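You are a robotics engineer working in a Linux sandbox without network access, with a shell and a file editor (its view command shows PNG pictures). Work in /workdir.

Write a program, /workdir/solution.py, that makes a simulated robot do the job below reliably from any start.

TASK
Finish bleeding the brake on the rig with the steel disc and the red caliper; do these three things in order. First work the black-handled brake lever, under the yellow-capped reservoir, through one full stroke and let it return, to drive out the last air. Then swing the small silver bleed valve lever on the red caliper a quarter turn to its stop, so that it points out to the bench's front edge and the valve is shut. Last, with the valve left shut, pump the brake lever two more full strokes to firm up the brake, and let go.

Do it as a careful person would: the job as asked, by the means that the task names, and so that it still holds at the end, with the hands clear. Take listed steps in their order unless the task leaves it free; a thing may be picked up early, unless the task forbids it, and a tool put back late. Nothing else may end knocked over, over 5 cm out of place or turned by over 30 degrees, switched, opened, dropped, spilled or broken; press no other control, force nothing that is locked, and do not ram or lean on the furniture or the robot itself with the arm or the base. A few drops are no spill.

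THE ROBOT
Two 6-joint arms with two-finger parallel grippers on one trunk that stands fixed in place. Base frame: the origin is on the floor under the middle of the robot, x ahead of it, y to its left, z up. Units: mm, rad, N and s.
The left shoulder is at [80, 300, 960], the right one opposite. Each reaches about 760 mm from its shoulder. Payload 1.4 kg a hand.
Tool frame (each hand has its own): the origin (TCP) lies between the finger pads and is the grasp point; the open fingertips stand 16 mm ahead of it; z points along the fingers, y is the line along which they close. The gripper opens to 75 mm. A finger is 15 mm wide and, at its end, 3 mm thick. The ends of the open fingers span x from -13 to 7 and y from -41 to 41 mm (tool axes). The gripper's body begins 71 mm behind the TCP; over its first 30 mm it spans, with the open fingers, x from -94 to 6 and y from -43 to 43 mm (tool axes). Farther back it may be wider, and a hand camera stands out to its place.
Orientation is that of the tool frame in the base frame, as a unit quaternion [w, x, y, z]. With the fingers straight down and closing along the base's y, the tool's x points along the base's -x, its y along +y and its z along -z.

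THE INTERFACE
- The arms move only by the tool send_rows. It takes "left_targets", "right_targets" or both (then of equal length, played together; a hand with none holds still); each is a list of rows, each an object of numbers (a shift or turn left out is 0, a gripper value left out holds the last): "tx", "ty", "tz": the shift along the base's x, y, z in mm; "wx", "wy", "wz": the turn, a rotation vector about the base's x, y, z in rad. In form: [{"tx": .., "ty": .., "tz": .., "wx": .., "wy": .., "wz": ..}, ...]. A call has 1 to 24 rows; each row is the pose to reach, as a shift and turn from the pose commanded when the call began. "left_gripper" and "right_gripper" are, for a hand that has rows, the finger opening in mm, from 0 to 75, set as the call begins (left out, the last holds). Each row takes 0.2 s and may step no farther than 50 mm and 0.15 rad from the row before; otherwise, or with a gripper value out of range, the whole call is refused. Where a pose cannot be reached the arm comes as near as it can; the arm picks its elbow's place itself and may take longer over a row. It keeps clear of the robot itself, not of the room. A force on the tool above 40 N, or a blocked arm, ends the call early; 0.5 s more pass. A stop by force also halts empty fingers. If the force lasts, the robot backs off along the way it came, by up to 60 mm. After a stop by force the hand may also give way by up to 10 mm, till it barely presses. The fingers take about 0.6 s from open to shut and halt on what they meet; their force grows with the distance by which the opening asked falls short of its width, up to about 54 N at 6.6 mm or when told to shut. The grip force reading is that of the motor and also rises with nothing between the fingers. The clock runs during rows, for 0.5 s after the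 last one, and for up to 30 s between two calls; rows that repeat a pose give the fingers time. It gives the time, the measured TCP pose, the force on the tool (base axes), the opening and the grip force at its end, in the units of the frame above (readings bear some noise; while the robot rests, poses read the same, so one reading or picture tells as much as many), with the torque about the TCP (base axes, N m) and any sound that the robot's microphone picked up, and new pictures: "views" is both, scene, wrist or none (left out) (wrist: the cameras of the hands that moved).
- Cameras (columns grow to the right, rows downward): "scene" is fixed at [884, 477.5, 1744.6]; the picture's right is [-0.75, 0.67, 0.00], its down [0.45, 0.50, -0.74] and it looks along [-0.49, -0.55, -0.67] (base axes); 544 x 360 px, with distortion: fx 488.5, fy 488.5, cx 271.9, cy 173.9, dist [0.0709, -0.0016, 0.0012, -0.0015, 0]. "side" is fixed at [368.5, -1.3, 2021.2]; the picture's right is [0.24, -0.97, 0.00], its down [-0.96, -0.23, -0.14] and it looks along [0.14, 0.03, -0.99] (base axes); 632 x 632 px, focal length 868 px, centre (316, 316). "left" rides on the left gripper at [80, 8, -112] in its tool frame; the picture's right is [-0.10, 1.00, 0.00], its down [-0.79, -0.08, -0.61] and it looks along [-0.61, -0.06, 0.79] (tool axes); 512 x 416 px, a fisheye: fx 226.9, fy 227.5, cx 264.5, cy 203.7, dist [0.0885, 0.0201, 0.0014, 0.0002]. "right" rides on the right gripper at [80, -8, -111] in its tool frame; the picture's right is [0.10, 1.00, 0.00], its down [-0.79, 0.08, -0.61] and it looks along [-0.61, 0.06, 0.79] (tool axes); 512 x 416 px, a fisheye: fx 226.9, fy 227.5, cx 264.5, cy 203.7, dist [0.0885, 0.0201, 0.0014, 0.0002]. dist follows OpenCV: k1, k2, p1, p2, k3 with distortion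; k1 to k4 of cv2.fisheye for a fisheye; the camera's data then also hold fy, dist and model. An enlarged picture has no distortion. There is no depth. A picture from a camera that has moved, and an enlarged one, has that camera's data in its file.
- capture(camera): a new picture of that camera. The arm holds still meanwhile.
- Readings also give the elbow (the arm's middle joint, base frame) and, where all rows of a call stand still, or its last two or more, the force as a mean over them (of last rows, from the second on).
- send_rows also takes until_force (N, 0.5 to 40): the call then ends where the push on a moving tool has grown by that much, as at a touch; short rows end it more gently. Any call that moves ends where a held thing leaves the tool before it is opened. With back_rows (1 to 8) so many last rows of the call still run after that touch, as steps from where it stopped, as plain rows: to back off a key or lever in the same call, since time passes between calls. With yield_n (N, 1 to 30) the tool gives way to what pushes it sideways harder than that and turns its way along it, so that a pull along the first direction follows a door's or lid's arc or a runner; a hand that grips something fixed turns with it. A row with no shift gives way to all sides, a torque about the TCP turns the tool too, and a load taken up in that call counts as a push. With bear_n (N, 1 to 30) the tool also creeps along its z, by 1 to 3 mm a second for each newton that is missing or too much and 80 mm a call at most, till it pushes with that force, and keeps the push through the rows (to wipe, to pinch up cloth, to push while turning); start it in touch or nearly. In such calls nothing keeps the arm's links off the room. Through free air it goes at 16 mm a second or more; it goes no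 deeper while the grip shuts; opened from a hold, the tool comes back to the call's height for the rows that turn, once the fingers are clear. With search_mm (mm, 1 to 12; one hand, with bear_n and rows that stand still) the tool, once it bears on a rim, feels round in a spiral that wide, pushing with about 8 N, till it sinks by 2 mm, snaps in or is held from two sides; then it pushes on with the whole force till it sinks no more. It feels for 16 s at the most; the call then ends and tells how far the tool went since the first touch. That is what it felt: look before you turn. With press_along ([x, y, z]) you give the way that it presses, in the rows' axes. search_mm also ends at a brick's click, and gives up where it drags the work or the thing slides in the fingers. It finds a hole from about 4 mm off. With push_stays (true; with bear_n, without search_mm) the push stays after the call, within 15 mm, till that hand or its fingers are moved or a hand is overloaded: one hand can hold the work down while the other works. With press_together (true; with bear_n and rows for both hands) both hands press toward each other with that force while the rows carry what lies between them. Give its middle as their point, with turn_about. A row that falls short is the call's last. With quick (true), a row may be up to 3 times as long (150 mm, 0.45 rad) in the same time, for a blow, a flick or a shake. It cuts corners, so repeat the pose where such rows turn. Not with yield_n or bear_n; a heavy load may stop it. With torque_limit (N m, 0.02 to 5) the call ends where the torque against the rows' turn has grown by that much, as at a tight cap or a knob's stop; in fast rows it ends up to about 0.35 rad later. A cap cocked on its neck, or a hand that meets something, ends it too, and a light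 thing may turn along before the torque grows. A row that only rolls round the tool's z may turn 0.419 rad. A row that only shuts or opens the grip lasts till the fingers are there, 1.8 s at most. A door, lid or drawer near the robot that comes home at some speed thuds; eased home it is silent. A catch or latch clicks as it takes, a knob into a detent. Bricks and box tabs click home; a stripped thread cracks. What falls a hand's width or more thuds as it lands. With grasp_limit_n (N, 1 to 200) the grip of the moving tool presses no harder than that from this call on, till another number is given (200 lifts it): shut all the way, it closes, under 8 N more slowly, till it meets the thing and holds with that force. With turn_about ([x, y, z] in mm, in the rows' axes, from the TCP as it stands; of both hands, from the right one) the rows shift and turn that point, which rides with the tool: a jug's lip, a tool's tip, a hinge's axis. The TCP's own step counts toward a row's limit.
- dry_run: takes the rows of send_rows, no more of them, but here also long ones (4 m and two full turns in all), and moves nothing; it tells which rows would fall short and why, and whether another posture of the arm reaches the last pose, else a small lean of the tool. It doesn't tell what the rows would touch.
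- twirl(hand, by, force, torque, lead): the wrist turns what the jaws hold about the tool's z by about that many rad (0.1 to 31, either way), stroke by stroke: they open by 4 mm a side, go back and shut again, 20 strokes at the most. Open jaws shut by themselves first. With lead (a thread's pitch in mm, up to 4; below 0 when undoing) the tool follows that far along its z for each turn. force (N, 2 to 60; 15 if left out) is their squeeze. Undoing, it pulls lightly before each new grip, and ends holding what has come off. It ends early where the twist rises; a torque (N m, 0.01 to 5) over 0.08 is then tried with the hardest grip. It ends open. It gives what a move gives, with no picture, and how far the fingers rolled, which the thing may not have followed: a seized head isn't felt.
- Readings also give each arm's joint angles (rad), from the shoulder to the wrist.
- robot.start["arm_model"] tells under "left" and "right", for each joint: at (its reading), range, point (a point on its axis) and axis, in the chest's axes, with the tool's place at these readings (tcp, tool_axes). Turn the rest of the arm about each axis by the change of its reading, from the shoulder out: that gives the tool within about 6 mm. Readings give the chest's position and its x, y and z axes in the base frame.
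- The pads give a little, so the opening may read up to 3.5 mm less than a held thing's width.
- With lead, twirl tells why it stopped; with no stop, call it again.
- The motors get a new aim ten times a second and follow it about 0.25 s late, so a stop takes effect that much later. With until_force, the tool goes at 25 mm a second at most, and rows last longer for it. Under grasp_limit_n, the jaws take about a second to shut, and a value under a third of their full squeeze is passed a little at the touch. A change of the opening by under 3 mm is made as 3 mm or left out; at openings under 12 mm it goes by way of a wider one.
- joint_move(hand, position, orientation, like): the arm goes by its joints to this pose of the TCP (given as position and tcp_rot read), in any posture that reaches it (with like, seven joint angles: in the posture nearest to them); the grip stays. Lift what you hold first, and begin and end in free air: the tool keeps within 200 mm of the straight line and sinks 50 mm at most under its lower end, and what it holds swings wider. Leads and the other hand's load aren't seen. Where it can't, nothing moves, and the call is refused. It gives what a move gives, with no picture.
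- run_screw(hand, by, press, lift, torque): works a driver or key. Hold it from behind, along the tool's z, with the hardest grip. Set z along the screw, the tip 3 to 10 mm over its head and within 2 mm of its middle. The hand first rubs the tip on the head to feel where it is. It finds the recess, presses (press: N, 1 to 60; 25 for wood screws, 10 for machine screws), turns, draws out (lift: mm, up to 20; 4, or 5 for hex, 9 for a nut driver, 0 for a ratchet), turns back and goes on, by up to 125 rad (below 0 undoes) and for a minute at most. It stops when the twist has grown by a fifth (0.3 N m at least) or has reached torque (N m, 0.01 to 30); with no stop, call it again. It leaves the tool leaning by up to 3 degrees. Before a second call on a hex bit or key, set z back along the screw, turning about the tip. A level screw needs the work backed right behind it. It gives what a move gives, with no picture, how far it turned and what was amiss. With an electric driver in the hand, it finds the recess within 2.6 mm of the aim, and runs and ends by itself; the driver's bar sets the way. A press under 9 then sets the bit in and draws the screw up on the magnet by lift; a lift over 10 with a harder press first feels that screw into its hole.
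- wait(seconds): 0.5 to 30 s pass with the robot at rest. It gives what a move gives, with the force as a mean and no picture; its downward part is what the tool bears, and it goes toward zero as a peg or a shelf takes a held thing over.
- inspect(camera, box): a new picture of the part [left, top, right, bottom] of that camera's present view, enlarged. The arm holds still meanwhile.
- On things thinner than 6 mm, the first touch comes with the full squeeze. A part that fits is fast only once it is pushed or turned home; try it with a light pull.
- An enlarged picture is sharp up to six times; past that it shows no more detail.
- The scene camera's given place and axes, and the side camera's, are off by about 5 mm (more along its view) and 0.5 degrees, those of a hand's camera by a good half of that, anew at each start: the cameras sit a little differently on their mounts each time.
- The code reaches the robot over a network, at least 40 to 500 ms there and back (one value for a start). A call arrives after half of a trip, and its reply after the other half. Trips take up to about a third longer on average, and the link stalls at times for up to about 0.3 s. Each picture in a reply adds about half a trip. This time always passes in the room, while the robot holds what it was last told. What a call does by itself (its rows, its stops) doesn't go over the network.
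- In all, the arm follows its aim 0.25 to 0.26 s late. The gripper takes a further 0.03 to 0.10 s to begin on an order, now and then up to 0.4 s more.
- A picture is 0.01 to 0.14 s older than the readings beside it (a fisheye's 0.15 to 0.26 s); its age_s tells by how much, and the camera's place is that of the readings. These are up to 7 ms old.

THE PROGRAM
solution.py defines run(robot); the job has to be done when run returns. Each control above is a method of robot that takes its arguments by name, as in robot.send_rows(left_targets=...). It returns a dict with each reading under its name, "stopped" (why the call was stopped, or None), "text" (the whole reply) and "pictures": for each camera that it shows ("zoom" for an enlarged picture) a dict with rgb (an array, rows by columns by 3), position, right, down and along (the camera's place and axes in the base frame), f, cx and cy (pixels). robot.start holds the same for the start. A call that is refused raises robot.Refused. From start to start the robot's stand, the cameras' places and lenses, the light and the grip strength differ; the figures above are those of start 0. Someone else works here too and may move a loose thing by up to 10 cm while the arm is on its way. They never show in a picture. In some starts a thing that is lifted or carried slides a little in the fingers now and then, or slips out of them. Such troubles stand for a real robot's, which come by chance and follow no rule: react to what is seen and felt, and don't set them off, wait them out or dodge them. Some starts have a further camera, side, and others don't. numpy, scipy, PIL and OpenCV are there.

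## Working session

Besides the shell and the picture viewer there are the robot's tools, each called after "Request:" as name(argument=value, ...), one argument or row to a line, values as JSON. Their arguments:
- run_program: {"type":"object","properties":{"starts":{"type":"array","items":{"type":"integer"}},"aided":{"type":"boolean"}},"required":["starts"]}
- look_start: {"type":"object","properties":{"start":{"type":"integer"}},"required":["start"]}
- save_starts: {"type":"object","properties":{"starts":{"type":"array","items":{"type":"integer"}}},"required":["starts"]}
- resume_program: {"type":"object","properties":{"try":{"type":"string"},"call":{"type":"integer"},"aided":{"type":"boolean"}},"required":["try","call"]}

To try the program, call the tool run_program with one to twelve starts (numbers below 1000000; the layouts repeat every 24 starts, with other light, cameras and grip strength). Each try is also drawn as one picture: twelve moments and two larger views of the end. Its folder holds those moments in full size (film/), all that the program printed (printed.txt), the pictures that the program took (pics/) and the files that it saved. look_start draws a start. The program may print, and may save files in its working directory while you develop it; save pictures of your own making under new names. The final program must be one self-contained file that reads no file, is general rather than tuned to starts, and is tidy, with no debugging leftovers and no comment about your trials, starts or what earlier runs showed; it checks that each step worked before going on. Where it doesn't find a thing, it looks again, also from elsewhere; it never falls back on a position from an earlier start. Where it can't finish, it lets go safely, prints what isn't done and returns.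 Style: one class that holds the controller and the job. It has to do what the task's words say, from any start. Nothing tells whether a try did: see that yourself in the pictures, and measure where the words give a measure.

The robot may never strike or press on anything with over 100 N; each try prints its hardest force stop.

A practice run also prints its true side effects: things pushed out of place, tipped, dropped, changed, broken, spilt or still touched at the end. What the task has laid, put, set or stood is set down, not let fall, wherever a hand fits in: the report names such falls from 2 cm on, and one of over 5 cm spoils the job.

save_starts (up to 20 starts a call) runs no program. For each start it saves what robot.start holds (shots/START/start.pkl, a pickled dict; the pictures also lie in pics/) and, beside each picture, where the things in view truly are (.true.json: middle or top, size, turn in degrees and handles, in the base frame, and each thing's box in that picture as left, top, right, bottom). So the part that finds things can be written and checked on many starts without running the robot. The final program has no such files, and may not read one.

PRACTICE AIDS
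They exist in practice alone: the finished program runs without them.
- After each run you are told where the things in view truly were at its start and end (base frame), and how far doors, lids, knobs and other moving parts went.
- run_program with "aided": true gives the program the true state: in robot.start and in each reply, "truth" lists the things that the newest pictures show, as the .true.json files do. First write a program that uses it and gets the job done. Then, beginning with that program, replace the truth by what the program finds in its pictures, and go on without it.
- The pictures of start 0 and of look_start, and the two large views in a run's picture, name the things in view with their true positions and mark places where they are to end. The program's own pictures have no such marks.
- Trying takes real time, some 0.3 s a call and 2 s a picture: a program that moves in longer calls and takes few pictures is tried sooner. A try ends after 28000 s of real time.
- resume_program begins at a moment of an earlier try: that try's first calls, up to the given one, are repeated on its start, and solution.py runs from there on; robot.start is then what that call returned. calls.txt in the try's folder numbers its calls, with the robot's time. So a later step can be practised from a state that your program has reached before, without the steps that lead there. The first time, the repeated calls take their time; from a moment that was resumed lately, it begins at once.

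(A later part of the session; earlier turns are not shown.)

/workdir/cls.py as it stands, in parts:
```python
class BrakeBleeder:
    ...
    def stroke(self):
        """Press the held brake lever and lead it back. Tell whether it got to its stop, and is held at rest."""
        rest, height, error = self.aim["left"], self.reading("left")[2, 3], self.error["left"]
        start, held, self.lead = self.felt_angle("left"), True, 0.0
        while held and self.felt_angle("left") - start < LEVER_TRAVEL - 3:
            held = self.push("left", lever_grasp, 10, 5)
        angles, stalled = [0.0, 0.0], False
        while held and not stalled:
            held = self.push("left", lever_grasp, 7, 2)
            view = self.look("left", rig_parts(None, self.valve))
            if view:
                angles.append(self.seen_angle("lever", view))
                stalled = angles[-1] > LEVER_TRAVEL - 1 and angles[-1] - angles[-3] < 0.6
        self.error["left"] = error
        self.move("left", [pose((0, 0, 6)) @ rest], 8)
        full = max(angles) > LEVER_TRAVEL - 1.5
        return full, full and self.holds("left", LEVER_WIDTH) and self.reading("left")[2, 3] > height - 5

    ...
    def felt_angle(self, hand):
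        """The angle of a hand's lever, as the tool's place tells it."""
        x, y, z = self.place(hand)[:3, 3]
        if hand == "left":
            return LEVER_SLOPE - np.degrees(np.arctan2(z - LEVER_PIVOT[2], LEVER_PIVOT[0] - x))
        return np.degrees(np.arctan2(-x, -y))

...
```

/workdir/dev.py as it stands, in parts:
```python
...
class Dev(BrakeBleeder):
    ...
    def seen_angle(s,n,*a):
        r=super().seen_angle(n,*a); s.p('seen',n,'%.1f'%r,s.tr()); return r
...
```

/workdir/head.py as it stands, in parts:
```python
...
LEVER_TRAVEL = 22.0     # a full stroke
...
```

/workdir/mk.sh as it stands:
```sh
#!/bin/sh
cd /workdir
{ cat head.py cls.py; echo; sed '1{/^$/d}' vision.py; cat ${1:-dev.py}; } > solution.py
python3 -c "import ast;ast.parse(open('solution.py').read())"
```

Request:
run_program(
  starts=[1,2,3,16],
  aided=true,
)

```text
start 1: the program ran to its end; ended at 252 s after 172 calls; force stops 0; side effects: none; picture: runs/016_start1/film.png
truly, at the start (base frame, mm): brake lever middle [544.0, 65.0, 1066.0], turned to -0.0 degrees (shut 0.0, open 22.0); bleed valve lever middle [650.0, -208.0, 1090.0], turned to 90.0 degrees (shut 0.0, open 90.0); sleeved wire middle [480.0, 250.0, 863.0], turned 90.0 degrees; tarnished points cover middle [530.0, 330.0, 873.0], turned 90.0 degrees; locating dowel middle [570.0, -470.0, 894.0], slid to 0.0 (shut 0.0, open 10.0); crankcase cover middle [570.0, -470.0, 875.0], turned 90.0 degrees; brake fluid cup middle [650.0, 170.0, 895.0], turned 90.0 degrees; bolt middle [606.0, 511.0, 866.0], turned -147.0 degrees; cordless heat gun middle [689.0, 328.0, 890.0], turned 90.0 degrees; brake bleeding rig gauge needle middle [627.0, -73.0, 913.0], turned to -0.0 degrees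 (shut 0.0, open 270.0); drill drawer middle [600.0, 500.0, 724.0], slid to 0.0 (shut 0.0, open 340.0); rubber mallet middle [750.0, -460.0, 889.0], turned 90.0 degrees; polishing mop middle [650.0, 511.0, 1040.0], turned to 0.0 degrees (shut 0.0, open 360.0); heat gun switch middle [762.0, 290.0, 943.0], turned to -0.0 degrees (shut 0.0, open 56.0); polisher switch middle [567.0, 700.0, 898.0], turned to -0.0 degrees (shut 0.0, open 56.0); brake fluid reservoir middle [685.0, 15.0, 1085.0], slid to -0.0 (shut 0.0, open 0.0)
truly, at the end (base frame, mm): brake lever middle [544.0, 65.0, 1066.0], turned to -0.0 degrees (shut 0.0, open 22.0); bleed valve lever middle [612.0, -170.0, 1090.0], turned to 0.0 degrees (shut 0.0, open 90.0); sleeved wire middle [480.0, 250.0, 863.0], turned 90.0 degrees; tarnished points cover middle [530.0, 330.0, 873.0], turned 90.0 degrees; polishing mop middle [650.0, 511.0, 1040.0], turned to 0.0 degrees (shut 0.0, open 360.0); locating dowel middle [570.0, -470.0, 894.0], slid to 0.0 (shut 0.0, open 10.0); crankcase cover middle [570.0, -470.0, 875.0], turned 90.0 degrees; brake fluid reservoir cap middle [685.0, 15.0, 1120.0], turned 90.0 degrees; brake bleeding rig gauge needle middle [627.0, -73.0, 913.0], turned to 0.5 degrees (shut 0.0, open 270.0); brake fluid reservoir middle [685.0, 15.0, 1085.0], slid to -0.0 (shut 0.0, open 0.0); brake fluid cup middle [650.0, 170.0, 895.0], turned 90.0 degrees; air box lid middle [632.0, -635.0, 1201.0], turned to -0.0 degrees (shut 0.0, open 100.0)
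truly, parts that move: brake lever turns from 0 (shut) to 22 (open) degrees: -0 at the start, -0 to 22 on the way, -0 at the end; bleed valve lever turns from 0 (shut) to 90 (open) degrees: 90 at the start, -0 to 90 on the way, 0 at the end; locating dowel slides from 0 (shut) to 10 (open) mm: 0 at the start, 0 to 0 on the way, 0 at the end; brake bleeding rig gauge needle turns from 0 (shut) to 270 (open) degrees: -0 at the start, -0 to 93.1 on the way, 0.5 at the end; drill drawer slides from 0 (shut) to 340 (open) mm: 0 at the start, 0 to 0 on the way, 0 at the end; polishing mop turns from 0 (shut) to 360 (open) degrees: 0 at the start, 0 to 0 on the way, 0 at the end; heat gun switch turns from 0 (shut) to 56 (open) degrees: -0 at the start, -0 to -0 on the way, -0 at the end; polisher switch turns from 0 (shut) to 56 (open) degrees: -0 at the start, -0 to -0 on the way, -0 at the end
The brake is bled and its valve is shut.

start 2: the program ran to its end; ended at 234 s after 159 calls; force stops 0; side effects: none; picture: runs/016_start2/film.png
truly, at the start (base frame, mm): brake lever middle [544.0, 115.0, 1066.0], turned to -0.0 degrees (shut 0.0, open 22.0); bleed valve lever middle [650.0, -158.0, 1090.0], turned to 90.0 degrees (shut 0.0, open 90.0); sleeved wire middle [480.0, 300.0, 863.0], turned 90.0 degrees; tarnished points cover middle [530.0, 380.0, 873.0], turned 90.0 degrees; locating dowel middle [570.0, -420.0, 894.0], slid to 0.0 (shut 0.0, open 10.0); crankcase cover middle [570.0, -420.0, 875.0], turned 90.0 degrees; brake fluid cup middle [650.0, 220.0, 895.0], turned 90.0 degrees; cordless heat gun middle [689.0, 378.0, 890.0], turned 90.0 degrees; bolt middle [606.0, 561.0, 866.0], turned -147.0 degrees; rubber mallet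 middle [750.0, -410.0, 889.0], turned 90.0 degrees; drill drawer middle [600.0, 550.0, 724.0], slid to 0.0 (shut 0.0, open 340.0); brake bleeding rig gauge needle middle [627.0, -23.0, 913.0], turned to -0.0 degrees (shut 0.0, open 270.0); heat gun switch middle [762.0, 340.0, 943.0], turned to -0.0 degrees (shut 0.0, open 56.0); polishing mop middle [650.0, 561.0, 1040.0], turned to 0.0 degrees (shut 0.0, open 360.0); brake fluid reservoir middle [685.0, 65.0, 1085.0], slid to -0.0 (shut 0.0, open 0.0); brake fluid reservoir cap middle [685.0, 65.0, 1120.0], turned 90.0 degrees
truly, at the end (base frame, mm): brake lever middle [544.0, 115.0, 1066.0], turned to -0.0 degrees (shut 0.0, open 22.0); bleed valve lever middle [612.0, -120.0, 1090.0], turned to -0.0 degrees (shut 0.0, open 90.0); sleeved wire middle [480.0, 300.0, 863.0], turned 90.0 degrees; tarnished points cover middle [530.0, 380.0, 873.0], turned 90.0 degrees; brake fluid reservoir cap middle [685.0, 65.0, 1120.0], turned 90.0 degrees; brake fluid reservoir middle [685.0, 65.0, 1085.0], slid to -0.0 (shut 0.0, open 0.0); locating dowel middle [570.0, -420.0, 894.0], slid to 0.0 (shut 0.0, open 10.0); air box lid middle [632.0, -585.0, 1201.0], turned to -0.0 degrees (shut 0.0, open 100.0); brake fluid cup middle [650.0, 220.0, 895.0], turned 90.0 degrees; crankcase cover middle [570.0, -420.0, 875.0], turned 90.0 degrees; polishing mop middle [650.0, 561.0, 1040.0], turned to 0.0 degrees (shut 0.0, open 360.0); cordless heat gun middle [689.0, 378.0, 890.0], turned 90.0 degrees
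truly, parts that move: brake lever turns from 0 (shut) to 22 (open) degrees: -0 at the start, -0 to 22 on the way, -0 at the end; bleed valve lever turns from 0 (shut) to 90 (open) degrees: 90 at the start, -0 to 90 on the way, -0 at the end; locating dowel slides from 0 (shut) to 10 (open) mm: 0 at the start, 0 to 0 on the way, 0 at the end; drill drawer slides from 0 (shut) to 340 (open) mm: 0 at the start, 0 to 0 on the way, 0 at the end; brake bleeding rig gauge needle turns from 0 (shut) to 270 (open) degrees: -0 at the start, -0 to 93.1 on the way, 0.4 at the end; heat gun switch turns from 0 (shut) to 56 (open) degrees: -0 at the start, -0 to -0 on the way, -0 at the end; polishing mop turns from 0 (shut) to 360 (open) degrees: 0 at the start, 0 to 0 on the way, 0 at the end; brake fluid reservoir slides from 0 (shut) to 0 (open) mm: -0 at the start, -0 to -0 on the way, -0 at the end
The brake is bled and its valve is shut.

start 3: the program ran to its end; ended at 299 s after 191 calls; force stops 0; side effects: none; picture: runs/016_start3/film.png
truly, at the start (base frame, mm): brake lever middle [544.0, 165.0, 1066.0], turned to -0.0 degrees (shut 0.0, open 22.0); bleed valve lever middle [650.0, -108.0, 1090.0], turned to 90.0 degrees (shut 0.0, open 90.0); sleeved wire middle [480.0, 350.0, 863.0], turned 90.0 degrees; tarnished points cover middle [530.0, 430.0, 873.0], turned 90.0 degrees; crankcase cover middle [570.0, -370.0, 875.0], turned 90.0 degrees; brake fluid cup middle [650.0, 270.0, 895.0], turned 90.0 degrees; cordless heat gun middle [689.0, 428.0, 890.0], turned 90.0 degrees; rubber mallet middle [750.0, -360.0, 889.0], turned 90.0 degrees; brake bleeding rig gauge needle middle [627.0, 27.0, 913.0], turned to -0.0 degrees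 (shut 0.0, open 270.0); heat gun switch middle [762.0, 390.0, 943.0], turned to -0.0 degrees (shut 0.0, open 56.0); bolt middle [606.0, 611.0, 866.0], turned -147.0 degrees; brake fluid reservoir middle [685.0, 115.0, 1085.0], slid to -0.0 (shut 0.0, open 0.0); drill drawer middle [600.0, 600.0, 724.0], slid to 0.0 (shut 0.0, open 340.0); brake fluid reservoir cap middle [685.0, 115.0, 1120.0], turned 90.0 degrees; polishing mop middle [650.0, 611.0, 1040.0], turned to 0.0 degrees (shut 0.0, open 360.0)
truly, at the end (base frame, mm): brake lever middle [544.0, 165.0, 1066.0], turned to -0.0 degrees (shut 0.0, open 22.0); bleed valve lever middle [612.0, -70.0, 1090.0], turned to -0.0 degrees (shut 0.0, open 90.0); brake fluid reservoir cap middle [685.0, 115.0, 1120.0], turned 90.0 degrees; sleeved wire middle [480.0, 350.0, 863.0], turned 90.0 degrees; brake fluid reservoir middle [685.0, 115.0, 1085.0], slid to -0.0 (shut 0.0, open 0.0); air box lid middle [632.0, -535.0, 1201.0], turned to -0.0 degrees (shut 0.0, open 100.0); locating dowel middle [570.0, -370.0, 894.0], slid to 0.0 (shut 0.0, open 10.0); tarnished points cover middle [530.0, 430.0, 873.0], turned 90.0 degrees; crankcase cover middle [570.0, -370.0, 875.0], turned 90.0 degrees; brake fluid cup middle [650.0, 270.0, 895.0], turned 90.0 degrees; engine throttle middle [611.0, -630.0, 1168.0], turned to -0.0 degrees (shut 0.0, open 56.0); brake bleeding rig gauge needle middle [627.0, 27.0, 913.0], turned to 0.5 degrees (shut 0.0, open 270.0)
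truly, parts that move: brake lever turns from 0 (shut) to 22 (open) degrees: -0 at the start, -0 to 22 on the way, -0 at the end; bleed valve lever turns from 0 (shut) to 90 (open) degrees: 90 at the start, -0 to 90 on the way, -0 at the end; brake bleeding rig gauge needle turns from 0 (shut) to 270 (open) degrees: -0 at the start, -0 to 93.4 on the way, 0.5 at the end; heat gun switch turns from 0 (shut) to 56 (open) degrees: -0 at the start, -0 to -0 on the way, -0 at the end; brake fluid reservoir slides from 0 (shut) to 0 (open) mm: -0 at the start, -0 to -0 on the way, -0 at the end; drill drawer slides from 0 (shut) to 340 (open) mm: 0 at the start, 0 to 0 on the way, 0 at the end; polishing mop turns from 0 (shut) to 360 (open) degrees: 0 at the start, 0 to 0 on the way, 0 at the end; air box lid turns from 0 (shut) to 100 (open) degrees: -0 at the start, -0 to -0 on the way, -0 at the end
The brake is bled and its valve is shut.

start 16: the program ran to its end; ended at 227 s after 156 calls; force stops 0; side effects: none; picture: runs/016_start16/film.png
truly, at the start (base frame, mm): brake lever middle [544.0, 115.0, 1066.0], turned to -0.0 degrees (shut 0.0, open 22.0); bleed valve lever middle [650.0, -158.0, 1090.0], turned to 90.0 degrees (shut 0.0, open 90.0); sleeved wire middle [480.0, 300.0, 863.0], turned 90.0 degrees; tarnished points cover middle [530.0, 380.0, 873.0], turned 90.0 degrees; crankcase cover middle [570.0, -420.0, 875.0], turned 90.0 degrees; locating dowel middle [570.0, -420.0, 894.0], slid to 0.0 (shut 0.0, open 10.0); brake fluid cup middle [650.0, 220.0, 895.0], turned 90.0 degrees; cordless heat gun middle [689.0, 378.0, 890.0], turned 90.0 degrees; bolt middle [606.0, 561.0, 866.0], turned -147.0 degrees; rubber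 mallet middle [750.0, -410.0, 889.0], turned 90.0 degrees; drill drawer middle [600.0, 550.0, 724.0], slid to 0.0 (shut 0.0, open 340.0); brake bleeding rig gauge needle middle [627.0, -23.0, 913.0], turned to -0.0 degrees (shut 0.0, open 270.0); heat gun switch middle [762.0, 340.0, 943.0], turned to -0.0 degrees (shut 0.0, open 56.0); polishing mop middle [650.0, 561.0, 1040.0], turned to 0.0 degrees (shut 0.0, open 360.0); brake fluid reservoir middle [685.0, 65.0, 1085.0], slid to -0.0 (shut 0.0, open 0.0); brake fluid reservoir cap middle [685.0, 65.0, 1120.0], turned 90.0 degrees
truly, at the end (base frame, mm): brake lever middle [544.0, 115.0, 1066.0], turned to -0.0 degrees (shut 0.0, open 22.0); bleed valve lever middle [612.0, -120.0, 1090.0], turned to -0.0 degrees (shut 0.0, open 90.0); sleeved wire middle [480.0, 300.0, 863.0], turned 90.0 degrees; tarnished points cover middle [530.0, 380.0, 873.0], turned 90.0 degrees; brake fluid reservoir cap middle [685.0, 65.0, 1120.0], turned 90.0 degrees; brake fluid reservoir middle [685.0, 65.0, 1085.0], slid to -0.0 (shut 0.0, open 0.0); brake fluid cup middle [650.0, 220.0, 895.0], turned 90.0 degrees; locating dowel middle [570.0, -420.0, 894.0], slid to 0.0 (shut 0.0, open 10.0); air box lid middle [632.0, -585.0, 1201.0], turned to -0.0 degrees (shut 0.0, open 100.0); polishing mop middle [650.0, 561.0, 1040.0], turned to 0.0 degrees (shut 0.0, open 360.0); crankcase cover middle [570.0, -420.0, 875.0], turned 90.0 degrees; cordless heat gun middle [689.0, 378.0, 890.0], turned 90.0 degrees
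truly, parts that move: brake lever turns from 0 (shut) to 22 (open) degrees: -0 at the start, -0 to 22 on the way, -0 at the end; bleed valve lever turns from 0 (shut) to 90 (open) degrees: 90 at the start, -0 to 90 on the way, -0 at the end; locating dowel slides from 0 (shut) to 10 (open) mm: 0 at the start, 0 to 0 on the way, 0 at the end; drill drawer slides from 0 (shut) to 340 (open) mm: 0 at the start, 0 to 0 on the way, 0 at the end; brake bleeding rig gauge needle turns from 0 (shut) to 270 (open) degrees: -0 at the start, -0 to 92.9 on the way, 0.5 at the end; heat gun switch turns from 0 (shut) to 56 (open) degrees: -0 at the start, -0 to -0 on the way, -0 at the end; polishing mop turns from 0 (shut) to 360 (open) degrees: 0 at the start, 0 to 0 on the way, 0 at the end; brake fluid reservoir slides from 0 (shut) to 0 (open) mm: -0 at the start, -0 to -0 on the way, -0 at the end
The brake is bled and its valve is shut.
```

```bash
cd /workdir && python3 summ.py 016
```

```text
== runs/016_start1 The brake is bled and its valve is shut.
   t0 sight True 0.89 [ 646.8 -171.  1090.6    0.     0.    -0.2]
   t84 stroke (T, T) n 21 Fmax 27 lead 127 felt 21.9 22.4 22.8 22.8 gap 22.1 seen 20.0/19.4 21.2/20.6 22.4/21.8 23.1/22.0 23.1/22.0 22.6/22.0 back -0.0
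   t116 take right True 15.8 58.3 [-24.8 -66.2  -2.6] L -0.0 V 70.8 G -0.0
   t131 swing T n 13 Fmax 20 lead 33 felt 84.6/6.5 90.6/0.4 91.5/-0.0 92.0/-0.0 gap 16.1 seen 0.6/-0.0 2.4/90.0 back 
   t196 stroke (T, T) n 19 Fmax 27 lead 113 felt 24.1 23.4 23.4 23.6 gap 22.0 seen 89.5/0.0 21.0/19.9 22.1/21.5 22.6/22.0 22.6/22.0 back -0.0
   t242 stroke (T, T) n 20 Fmax 27 lead 120 felt 22.9 24.0 23.9 24.0 gap 22.0 seen 20.2/19.6 21.9/21.2 22.6/22.0 22.8/22.0 22.6/22.0 back -0.0
   l.76 l.83 l.81 l.72 l.69 thud l.69 l.70 l.69 l.69 l.79 r.80 r.70 r.66 r.79 l.79 l.82 l.82 l.71 thud l.70 l.70 l.70 l.71 thud l.69 l.68 l.70 l.71 l.80 0.6/-0.0 t247
== runs/016_start16 The brake is bled and its valve is shut.
   t0 sight True 0.86 [ 649.7 -121.4 1083.8    0.     0.    -0.3]
   t59 stroke (T, T) n 15 Fmax 18 lead 81 felt 22.1 24.2 23.0 22.9 gap 22.0 seen 22.6/21.9 22.6/22.0 22.6/22.0 back -0.0
   t91 take right True 28.5 51.1 [ -5.  -66.6   0.2] L -0.0 V 87.6 G -0.0
   t111 swing T n 17 Fmax 30 lead 51 felt 82.9/5.7 87.8/-0.0 88.1/-0.0 88.2/-0.0 gap 18.2 seen 0.6/-0.0 0.5/90.0 back 
   t178 stroke (T, T) n 16 Fmax 18 lead 87 felt 22.5 22.3 22.1 22.2 gap 22.0 seen 90.5/-0.0 21.2/20.6 22.6/22.0 22.6/22.0 22.6/22.0 back -0.0
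   t216 stroke (T, T) n 16 Fmax 20 lead 87 felt 23.1 22.4 22.4 22.5 gap 22.0 seen 21.7/21.0 22.6/22.0 22.8/22.0 22.8/22.0 back -0.0
   l.85 l.88 l.85 thud l.71 l.72 l.72 l.85 r.75 r.74 r.73 r.77 l.83 l.88 l.86 l.75 thud l.73 l.72 l.73 thud l.74 l.72 l.72 l.71 l.85 0.3/-0.0 t222
== runs/016_start2 The brake is bled and its valve is shut.
   t0 sight True 0.85 [ 649.9 -116.9 1088.8    0.     0.     0.1]
   t64 stroke (T, T) n 16 Fmax 19 lead 88 felt 22.1 22.0 22.4 22.5 gap 22.2 seen 20.5/19.8 22.1/21.4 22.6/22.0 22.6/22.0 back -0.0
   t99 take right True 28.1 49.9 [ -4.7 -68.   -0.9] L -0.0 V 87.9 G -0.0
   t119 swing T n 17 Fmax 26 lead 46 felt 87.3/4.3 91.3/-0.0 91.5/-0.0 92.0/-0.0 gap 17.4 seen 0.6/-0.0 2.4/90.0 back 
   t187 stroke (T, T) n 17 Fmax 20 lead 95 felt 23.4 22.5 22.5 23.1 gap 22.2 seen 89.5/-0.0 21.9/21.2 22.8/22.0 22.8/22.0 22.8/22.0 back -0.0
   t223 stroke (T, T) n 16 Fmax 20 lead 89 felt 22.5 24.2 22.6 23.2 gap 22.2 seen 22.4/21.7 22.6/22.0 22.6/22.0 back -0.0
   l.85 l.86 l.85 l.73 thud l.72 l.72 l.71 l.82 r.74 r.69 r.70 r.78 l.82 l.87 l.87 thud l.74 l.74 l.74 l.73 thud l.74 l.72 l.72 l.84 0.3/-0.0 t230
== runs/016_start3 The brake is bled and its valve is shut.
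   t0 sight True 0.87 [ 647.4  -62.6 1086.7    0.     0.    -0. ]
   t86 stroke (T, T) n 21 Fmax 27 lead 119 felt 23.1 23.9 23.8 23.8 gap 22.0 seen 19.1/18.5 20.2/19.5 20.7/20.1 21.7/21.1 22.6/22.0 22.6/22.0 22.8/22.0 back -0.0
   t114 take right True 24.5 58.2 [-12.9 -68.5  -1.9] L -0.0 V 82.0 G -0.0
   t135 swing T n 16 Fmax 26 lead 53 felt 84.1/5.1 89.0/-0.0 89.6/-0.0 89.8/-0.0 gap 17.5 seen 0.3/-0.0 1.4/90.0 back 
   t227 stroke (T, T) n 22 Fmax 29 lead 125 felt 22.1 23.0 23.1 23.0 gap 22.0 seen 90.5/-0.0 17.9/17.3 18.8/18.2 19.8/18.8 21.0/20.3 21.9/21.2 22.6/22.0 22.6/22.0 22.6/22.0 back -0.0
   t288 stroke (T, T) n 21 Fmax 25 lead 118 felt 22.2 23.1 23.4 23.8 gap 22.0 seen 18.6/18.0 19.5/18.9 20.0/19.4 21.4/20.7 22.4/21.7 22.8/22.0 22.6/22.0 back -0.0
   l.82 l.86 l.84 l.74 l.71 l.71 thud l.70 l.71 l.69 l.69 l.85 r.78 r.77 r.72 r.82 l.82 l.84 l.85 l.75 l.73 l.71 l.70 thud l.69 l.71 l.70 l.71 l.73 l.72 l.72 l.70 thud l.70 l.70 l.71 l.84 0.6/-0.0 t295
```

View /workdir/runs/016_start3/film.png

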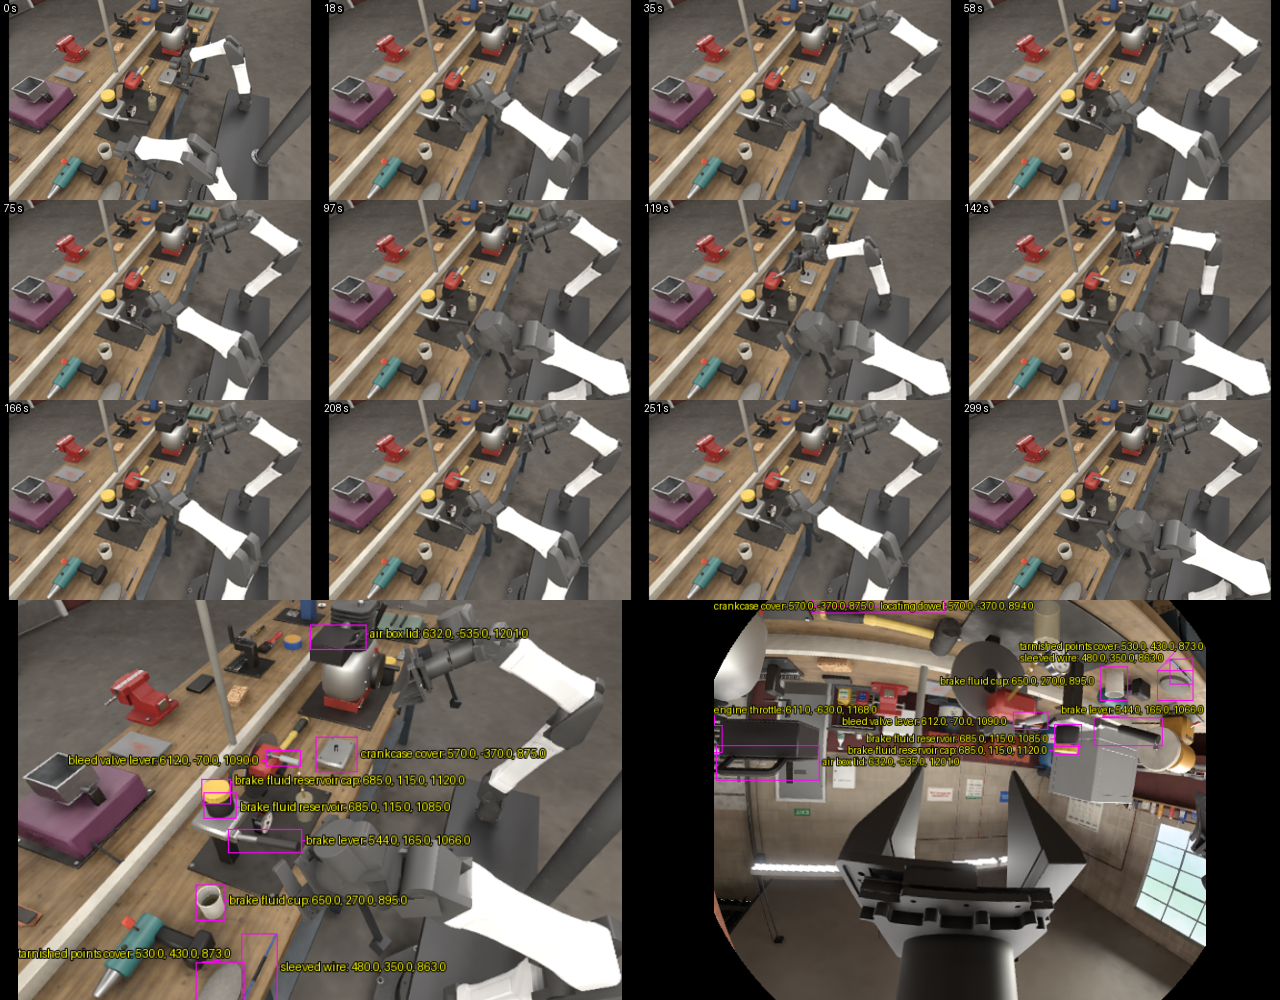

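```bash
cd /workdir && python3 - <<'E'
c=open('cls.py').read()
old=c[c.index("            if view:\n                angles.append"):c.index('        self.error["left"] = error')]
c=c.replace(old,'''            angles.append(self.seen_angle("lever", view) if view else self.felt_angle("left") - start)
            stalled = angles[-1] > LEVER_TRAVEL - 1 and angles[-1] - angles[-3] < 0.6
''')
open('cls.py','w').write(c)
d=open('dev.py').read()
open('exp.py','w').write(d.replace("DROP=()","DROP=('side','scene')"))
E
sed -n 72,90p cls.py; ./mk.sh exp.py
```

```text
    def stroke(self):
        """Press the held brake lever and lead it back. Tell whether it got to its stop, and is held at rest."""
        rest, height, error = self.aim["left"], self.reading("left")[2, 3], self.error["left"]
        start, held, self.lead = self.felt_angle("left"), True, 0.0
        while held and self.felt_angle("left") - start < LEVER_TRAVEL - 3:
            held = self.push("left", lever_grasp, 10, 5)
        angles, stalled = [0.0, 0.0], False
        while held and not stalled:
            held = self.push("left", lever_grasp, 7, 2)
            view = self.look("left", rig_parts(None, self.valve))
            angles.append(self.seen_angle("lever", view) if view else self.felt_angle("left") - start)
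            stalled = angles[-1] > LEVER_TRAVEL - 1 and angles[-1] - angles[-3] < 0.6
        self.error["left"] = error
        self.move("left", [pose((0, 0, 6)) @ rest], 8)
        full = max(angles) > LEVER_TRAVEL - 1.5
        return full, full and self.holds("left", LEVER_WIDTH) and self.reading("left")[2, 3] > height - 5

    def shut_valve(self):
```

Request:
run_program(
  starts=[22,33],
  aided=true,
)

```text
start 22: the program ran to its end; ended at 281 s after 163 calls; force stops 0; side effects: none; picture: runs/017_start22/film.png
truly, at the start (base frame, mm): brake lever middle [544.0, 115.0, 1066.0], turned to -0.0 degrees (shut 0.0, open 22.0); bleed valve lever middle [650.0, -158.0, 1090.0], turned to 90.0 degrees (shut 0.0, open 90.0); sleeved wire middle [480.0, 300.0, 863.0], turned 90.0 degrees; tarnished points cover middle [530.0, 380.0, 873.0], turned 90.0 degrees; crankcase cover middle [570.0, -420.0, 875.0], turned 90.0 degrees; locating dowel middle [570.0, -420.0, 894.0], slid to 0.0 (shut 0.0, open 10.0); brake fluid cup middle [650.0, 220.0, 895.0], turned 90.0 degrees; cordless heat gun middle [689.0, 378.0, 890.0], turned 90.0 degrees; bolt middle [606.0, 561.0, 866.0], turned -147.0 degrees; rubber mallet middle [750.0, -410.0, 889.0], turned 90.0 degrees; drill drawer middle [600.0, 550.0, 724.0], slid to 0.0 (shut 0.0, open 340.0); brake bleeding rig gauge needle middle [627.0, -23.0, 913.0], turned to -0.0 degrees (shut 0.0, open 270.0); heat gun switch middle [762.0, 340.0, 943.0], turned to -0.0 degrees (shut 0.0, open 56.0); polishing mop middle [650.0, 561.0, 1040.0], turned to 0.0 degrees (shut 0.0, open 360.0); brake fluid reservoir middle [685.0, 65.0, 1085.0], slid to -0.0 (shut 0.0, open 0.0); brake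 fluid reservoir cap middle [685.0, 65.0, 1120.0], turned 90.0 degrees
truly, at the end (base frame, mm): brake lever middle [544.0, 115.0, 1066.0], turned to -0.0 degrees (shut 0.0, open 22.0); bleed valve lever middle [612.0, -120.0, 1090.0], turned to 0.0 degrees (shut 0.0, open 90.0); sleeved wire middle [480.0, 300.0, 863.0], turned 90.0 degrees; locating dowel middle [570.0, -420.0, 894.0], slid to 0.0 (shut 0.0, open 10.0); tarnished points cover middle [530.0, 380.0, 873.0], turned 90.0 degrees; brake fluid reservoir cap middle [685.0, 65.0, 1120.0], turned 90.0 degrees; crankcase cover middle [570.0, -420.0, 875.0], turned 90.0 degrees; brake fluid reservoir middle [685.0, 65.0, 1085.0], slid to -0.0 (shut 0.0, open 0.0); air box lid middle [632.0, -585.0, 1201.0], turned to -0.0 degrees (shut 0.0, open 100.0); brake fluid cup middle [650.0, 220.0, 895.0], turned 90.0 degrees; polishing mop middle [650.0, 561.0, 1040.0], turned to 0.0 degrees (shut 0.0, open 360.0); brake bleeding rig gauge needle middle [627.0, -23.0, 913.0], turned to 0.4 degrees (shut 0.0, open 270.0)
truly, parts that move: brake lever turns from 0 (shut) to 22 (open) degrees: -0 at the start, -0 to 22 on the way, -0 at the end; bleed valve lever turns from 0 (shut) to 90 (open) degrees: 90 at the start, -0 to 90 on the way, 0 at the end; locating dowel slides from 0 (shut) to 10 (open) mm: 0 at the start, 0 to 0 on the way, 0 at the end; drill drawer slides from 0 (shut) to 340 (open) mm: 0 at the start, 0 to 0 on the way, 0 at the end; brake bleeding rig gauge needle turns from 0 (shut) to 270 (open) degrees: -0 at the start, -0 to 92.6 on the way, 0.4 at the end; heat gun switch turns from 0 (shut) to 56 (open) degrees: -0 at the start, -0 to -0 on the way, -0 at the end; polishing mop turns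 from 0 (shut) to 360 (open) degrees: 0 at the start, 0 to 0 on the way, 0 at the end; brake fluid reservoir slides from 0 (shut) to 0 (open) mm: -0 at the start, -0 to -0 on the way, -0 at the end
The brake is bled and its valve is shut.

start 33: the program ran to its end; ended at 293 s after 163 calls; force stops 0; side effects: none; picture: runs/017_start33/film.png
truly, at the start (base frame, mm): brake lever middle [544.0, 165.0, 1066.0], turned to -0.0 degrees (shut 0.0, open 22.0); bleed valve lever middle [650.0, -108.0, 1090.0], turned to 90.0 degrees (shut 0.0, open 90.0); sleeved wire middle [480.0, 350.0, 863.0], turned 90.0 degrees; tarnished points cover middle [530.0, 430.0, 873.0], turned 90.0 degrees; crankcase cover middle [570.0, -370.0, 875.0], turned 90.0 degrees; locating dowel middle [570.0, -370.0, 894.0], slid to 0.0 (shut 0.0, open 10.0); brake fluid cup middle [650.0, 270.0, 895.0], turned 90.0 degrees; cordless heat gun middle [689.0, 428.0, 890.0], turned 90.0 degrees; brake bleeding rig gauge needle middle [627.0, 27.0, 913.0], turned to -0.0 degrees (shut 0.0, open 270.0); rubber mallet middle [750.0, -360.0, 889.0], turned 90.0 degrees; heat gun switch middle [762.0, 390.0, 943.0], turned to -0.0 degrees (shut 0.0, open 56.0); bolt middle [606.0, 611.0, 866.0], turned -147.0 degrees; brake fluid reservoir middle [685.0, 115.0, 1085.0], slid to -0.0 (shut 0.0, open 0.0); drill drawer middle [600.0, 600.0, 724.0], slid to 0.0 (shut 0.0, open 340.0); brake fluid reservoir cap middle [685.0, 115.0, 1120.0], turned 90.0 degrees; polishing mop middle [650.0, 611.0, 1040.0], turned to 0.0 degrees (shut 0.0, open 360.0)
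truly, at the end (base frame, mm): brake lever middle [544.0, 165.0, 1066.0], turned to -0.0 degrees (shut 0.0, open 22.0); bleed valve lever middle [612.0, -70.0, 1090.0], turned to 0.0 degrees (shut 0.0, open 90.0); brake fluid reservoir cap middle [685.0, 115.0, 1120.0], turned 90.0 degrees; sleeved wire middle [480.0, 350.0, 863.0], turned 90.0 degrees; air box lid middle [632.0, -535.0, 1201.0], turned to -0.0 degrees (shut 0.0, open 100.0); brake fluid reservoir middle [685.0, 115.0, 1085.0], slid to -0.0 (shut 0.0, open 0.0); locating dowel middle [570.0, -370.0, 894.0], slid to 0.0 (shut 0.0, open 10.0); tarnished points cover middle [530.0, 430.0, 873.0], turned 90.0 degrees; crankcase cover middle [570.0, -370.0, 875.0], turned 90.0 degrees; brake fluid cup middle [650.0, 270.0, 895.0], turned 90.0 degrees; engine throttle middle [611.0, -630.0, 1168.0], turned to -0.0 degrees (shut 0.0, open 56.0)
truly, parts that move: brake lever turns from 0 (shut) to 22 (open) degrees: -0 at the start, -0 to 22 on the way, -0 at the end; bleed valve lever turns from 0 (shut) to 90 (open) degrees: 90 at the start, -0 to 90 on the way, 0 at the end; locating dowel slides from 0 (shut) to 10 (open) mm: 0 at the start, 0 to 0 on the way, 0 at the end; brake bleeding rig gauge needle turns from 0 (shut) to 270 (open) degrees: -0 at the start, -0 to 93.1 on the way, 0.5 at the end; heat gun switch turns from 0 (shut) to 56 (open) degrees: -0 at the start, -0 to -0 on the way, -0 at the end; brake fluid reservoir slides from 0 (shut) to 0 (open) mm: -0 at the start, -0 to -0 on the way, -0 at the end; drill drawer slides from 0 (shut) to 340 (open) mm: 0 at the start, 0 to 0 on the way, 0 at the end; polishing mop turns from 0 (shut) to 360 (open) degrees: 0 at the start, 0 to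 0 on the way, 0 at the end
The brake is bled and its valve is shut.
```

```bash
cd /workdir && ls && python3 summ.py 017 | tail -60 && cat mk.sh && cat head.py
```

```text
P.json
P2.json
P3.json
ba.py
base.py
bundle.py
bundle2.py
cls.py
cls_v1.py
cls_v2.py
comp.py
data
dev.py
exp.py
g1.txt
g2.txt
geo.py
gt.py
head.py
head_v1.py
hposes.pkl
kin.py
lags.py
lt.py
m.jpg
m_scene.jpg
m_side.jpg
mk.sh
mont.py
pics
poses.pkl
runs
shots
solution.py
start0
stiff.py
summ.py
t1.py
t2.py
tab.py
vision.py
vt.py
== runs/017_start22 The brake is bled and its valve is shut.
   t12 sight True 0.84 [ 654.2 -122.2 1087.6    0.     0.     0.4]
   t79 stroke (T, T) n 17 Fmax 21 lead 94 felt 21.8 21.7 22.1 23.4 gap 22.1 seen 21.4/20.9 22.4/21.8 22.6/22.0 22.6/22.0 back -0.0
   t114 take right True 26.3 52.4 [ -3.3 -70.   -3. ] L -0.0 V 86.0 G -0.0
   t139 swing T n 17 Fmax 30 lead 39 felt 89.0/4.0 92.6/-0.0 93.1/-0.0 93.5/-0.0 gap 17.4 seen 0.1/-0.0 1.4/90.0 back 
   t220 stroke (T, T) n 17 Fmax 21 lead 95 felt 21.9 21.6 22.0 23.2 gap 22.1 seen 90.5/0.0 21.7/20.9 22.6/21.9 22.8/22.0 22.8/22.0 back -0.0
   t268 stroke (T, T) n 17 Fmax 20 lead 95 felt 21.5 22.0 22.4 23.7 gap 22.1 seen 20.7/20.1 22.4/21.8 22.6/22.0 22.6/22.0 back -0.0
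   l.83 l.88 l.87 l.75 l.74 l.75 l.74 l.85 r.81 r.78 r.74 r.83 l.84 l.89 l.87 l.72 l.75 l.76 l.75 l.77 thud l.75 l.74 l.75 l.88 0.3/-0.0 t275
== runs/017_start33 The brake is bled and its valve is shut.
   t12 sight True 0.84 [ 650.   -70.5 1082.5    0.     0.     0. ]
   t83 stroke (T, T) n 17 Fmax 20 lead 92 felt 22.5 23.0 23.6 24.1 gap 22.1 seen 20.2/19.7 21.9/21.4 22.4/22.0 22.6/22.0 22.6/22.0 back -0.0
   t117 take right True 25.9 51.2 [ -6.2 -69.3  -0.4] L -0.0 V 84.9 G -0.0
   t144 swing T n 17 Fmax 28 lead 49 felt 90.0/1.5 92.0/-0.0 92.2/-0.0 92.4/-0.0 gap 18.2 seen 0.6/-0.0 0.5/90.0 back 
   t226 stroke (T, T) n 17 Fmax 21 lead 93 felt 21.9 22.7 22.3 23.5 gap 22.1 seen 90.5/0.0 21.4/20.8 22.6/22.0 22.8/22.0 22.6/22.0 back -0.0
   t280 stroke (T, T) n 17 Fmax 21 lead 91 felt 21.3 22.4 22.9 23.7 gap 22.1 seen 19.8/19.2 21.2/20.7 22.6/22.0 22.6/22.0 22.8/22.0 back -0.0
   l.84 l.88 l.86 l.75 thud l.75 l.72 l.73 l.74 l.83 r.79 r.75 r.73 r.80 l.83 l.84 l.85 l.76 thud l.72 l.73 l.73 l.75 l.74 thud l.72 l.73 l.73 l.84 0.6/-0.0 t288
#!/bin/sh
cd /workdir
{ cat head.py cls.py; echo; sed '1{/^$/d}' vision.py; cat ${1:-dev.py}; } > solution.py
python3 -c "import ast;ast.parse(open('solution.py').read())"
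"""Finish bleeding the brake: one stroke, shut the bleed valve, two more strokes.

The rig is described by a few convex solids, whose outlines are fitted to the camera pictures.
A fit tells where the rig stands, how far its levers are turned, and where a hand truly is beside
it, which the arm's readings tell only roughly. The left hand works the brake lever and the right
hand swings the valve.

Units are mm, N and degrees; poses are 4 x 4 matrices. The rig's frame has its origin on the
valve's pivot, x away from the bench's front edge, y toward the reservoir and z up.
"""
import itertools

import cv2
import numpy as np
from scipy.spatial import ConvexHull
from scipy.spatial.transform import Rotation

LEVER_PIVOT = np.array([-30.0, 235.0, -45.0])
LEVER_SLOPE = 16.0      # of the resting brake lever, above the level
LEVER_TRAVEL = 22.0     # a full stroke
LEVER_WIDTH = 22.0
VALVE_TRAVEL = 90.0     # from along the bench to its front edge
VALVE_WIDTH = 16.0
CAP_CENTRE = np.array([35.0, 185.0, 29.7])
CAP_WIDTH = 62.4
RED, YELLOW, DARK, PLAIN = range(4)
SIDES = {"left": 1, "right": -1}
ROW_KEYS = ("tx", "ty", "tz", "wx", "wy", "wz")


def pose(position=(0, 0, 0), turn=(0, 0, 0)):
    """A pose from a position and a rotation matrix or vector (rad)."""
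    result = np.eye(4)
    result[:3, :3] = turn if np.ndim(turn) == 2 else Rotation.from_rotvec(turn).as_matrix()
    result[:3, 3] = position
    return result


def tool_pose(position, heading, tilt):
    """Fingers that close level, tilted from straight down toward the heading."""
    lean = Rotation.from_euler("ZY", [heading, -tilt], degrees=True).as_matrix()
    return pose(position, lean @ np.diag([-1.0, 1.0, -1.0]))


def offset(start, end):
    """The shift and the turn (rad), six numbers, that lead from one pose to another."""
    turn = Rotation.from_matrix(end[:3, :3] @ start[:3, :3].T).as_rotvec()
    return np.r_[end[:3, 3] - start[:3, 3], turn]


def moved(start, by):
    """The pose that an offset leads to."""
    return pose(start[:3, 3] + by[:3], Rotation.from_rotvec(by[3:]).as_matrix() @ start[:3, :3])


def unit(vectors):
    return vectors / (np.linalg.norm(vectors, axis=-1, keepdims=True) + 1e-9)


def box(low, high, chamfer=0.0):
    middle, half = np.add(low, high) / 2, np.subtract(high, low) / 2
    signs = np.array(list(itertools.product((-1, 1), repeat=3)))
    return ConvexHull(np.vstack([middle + signs * (half - chamfer * (1 - axis)) for axis in np.eye(3)]))


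def rod(start, end, radius, sides=24):
    across = np.linalg.svd([np.subtract(end, start)])[2][1:]
    angles = np.arange(sides) * 2 * np.pi / sides
    ring = radius * np.c_[np.cos(angles), np.sin(angles)] @ across
    return ConvexHull(np.vstack([start + ring, end + ring]))


def lever_point(radius, angle):
    """A point on the brake lever's axis, with the lever pressed down by the angle."""
    slope = np.radians(LEVER_SLOPE - angle)
    return LEVER_PIVOT + radius * np.array([-np.cos(slope), 0, np.sin(slope)])


def valve_point(radius, angle):
    """A point on the valve lever's axis, with the lever swung toward shut by the angle."""
    return -radius * np.array([np.sin(np.radians(angle)), np.cos(np.radians(angle)), 0])


def lever_grasp(angle):
    """The left tool on the brake lever's handle, steeper as the load grows, so that the soft wrist can bear it."""
    return tool_pose(lever_point(149, angle) - (0, 0, 2), 0, 45 - 0.1 * angle)


def valve_grasp(angle):
    """The right tool on the valve lever's handle, as nearly in line with it as the arm allows."""
    return tool_pose(valve_point(68, angle) - (0, 0, 2.5), np.clip(VALVE_TRAVEL - angle, 0, 60), 84)


def rig_parts(lever=0.0, valve=0.0):
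    """The rig as convex solids with their colours, without a lever whose angle is None."""
    parts = {
        "caliper": (box((-15.2, -60.3, -67.8), (55.2, 40, -12.9), 12.7), RED),
        "disc": (rod((55, -45, -100), (60.3, -45, -100), 99.9, 48), PLAIN),
        "cap": (rod(CAP_CENTRE - (0, 0, 9.1), CAP_CENTRE + (0, 0, 9.1), CAP_WIDTH / 2), YELLOW),
        "reservoir": (rod(CAP_CENTRE - (0, 0, 58.4), CAP_CENTRE - (0, 0, 9.1), 32), DARK),
        "block": (box((-20, 140, -60), (77, 250, -29.7), 6.6), PLAIN),
        "post": (box((21.1, 181.1, -223.6), (58.2, 218.4, -60)), DARK),
        "plate": (box((-130, -130, -230), (130, 270, -223.6)), PLAIN),
        "gauge": (rod((-24.8, 90, -170), (0.7, 90, -170), 33.7), PLAIN),
        "jar": (rod((-90, -10, -223.6), (-90, -10, -141), 24.6), PLAIN),
        "lever hub": (rod(LEVER_PIVOT - (0, 11, 0), LEVER_PIVOT + (0, 11, 0), 12.2), PLAIN),
        "valve hub": (rod((0, 0, -8), (0, 0, 8), 9), PLAIN),
    }
    if lever is not None:
        parts["lever shaft"] = rod(LEVER_PIVOT, lever_point(67.7, lever), 7), PLAIN
        parts["lever handle"] = rod(lever_point(67.7, lever), lever_point(166, lever), LEVER_WIDTH / 2), DARK
    if valve is not None:
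        parts["valve shaft"] = rod((0, 0, 0), valve_point(34.4, valve), 4), PLAIN
        parts["valve handle"] = rod(valve_point(34.4, valve), valve_point(85.4, valve), VALVE_WIDTH / 2), PLAIN
    return parts
```

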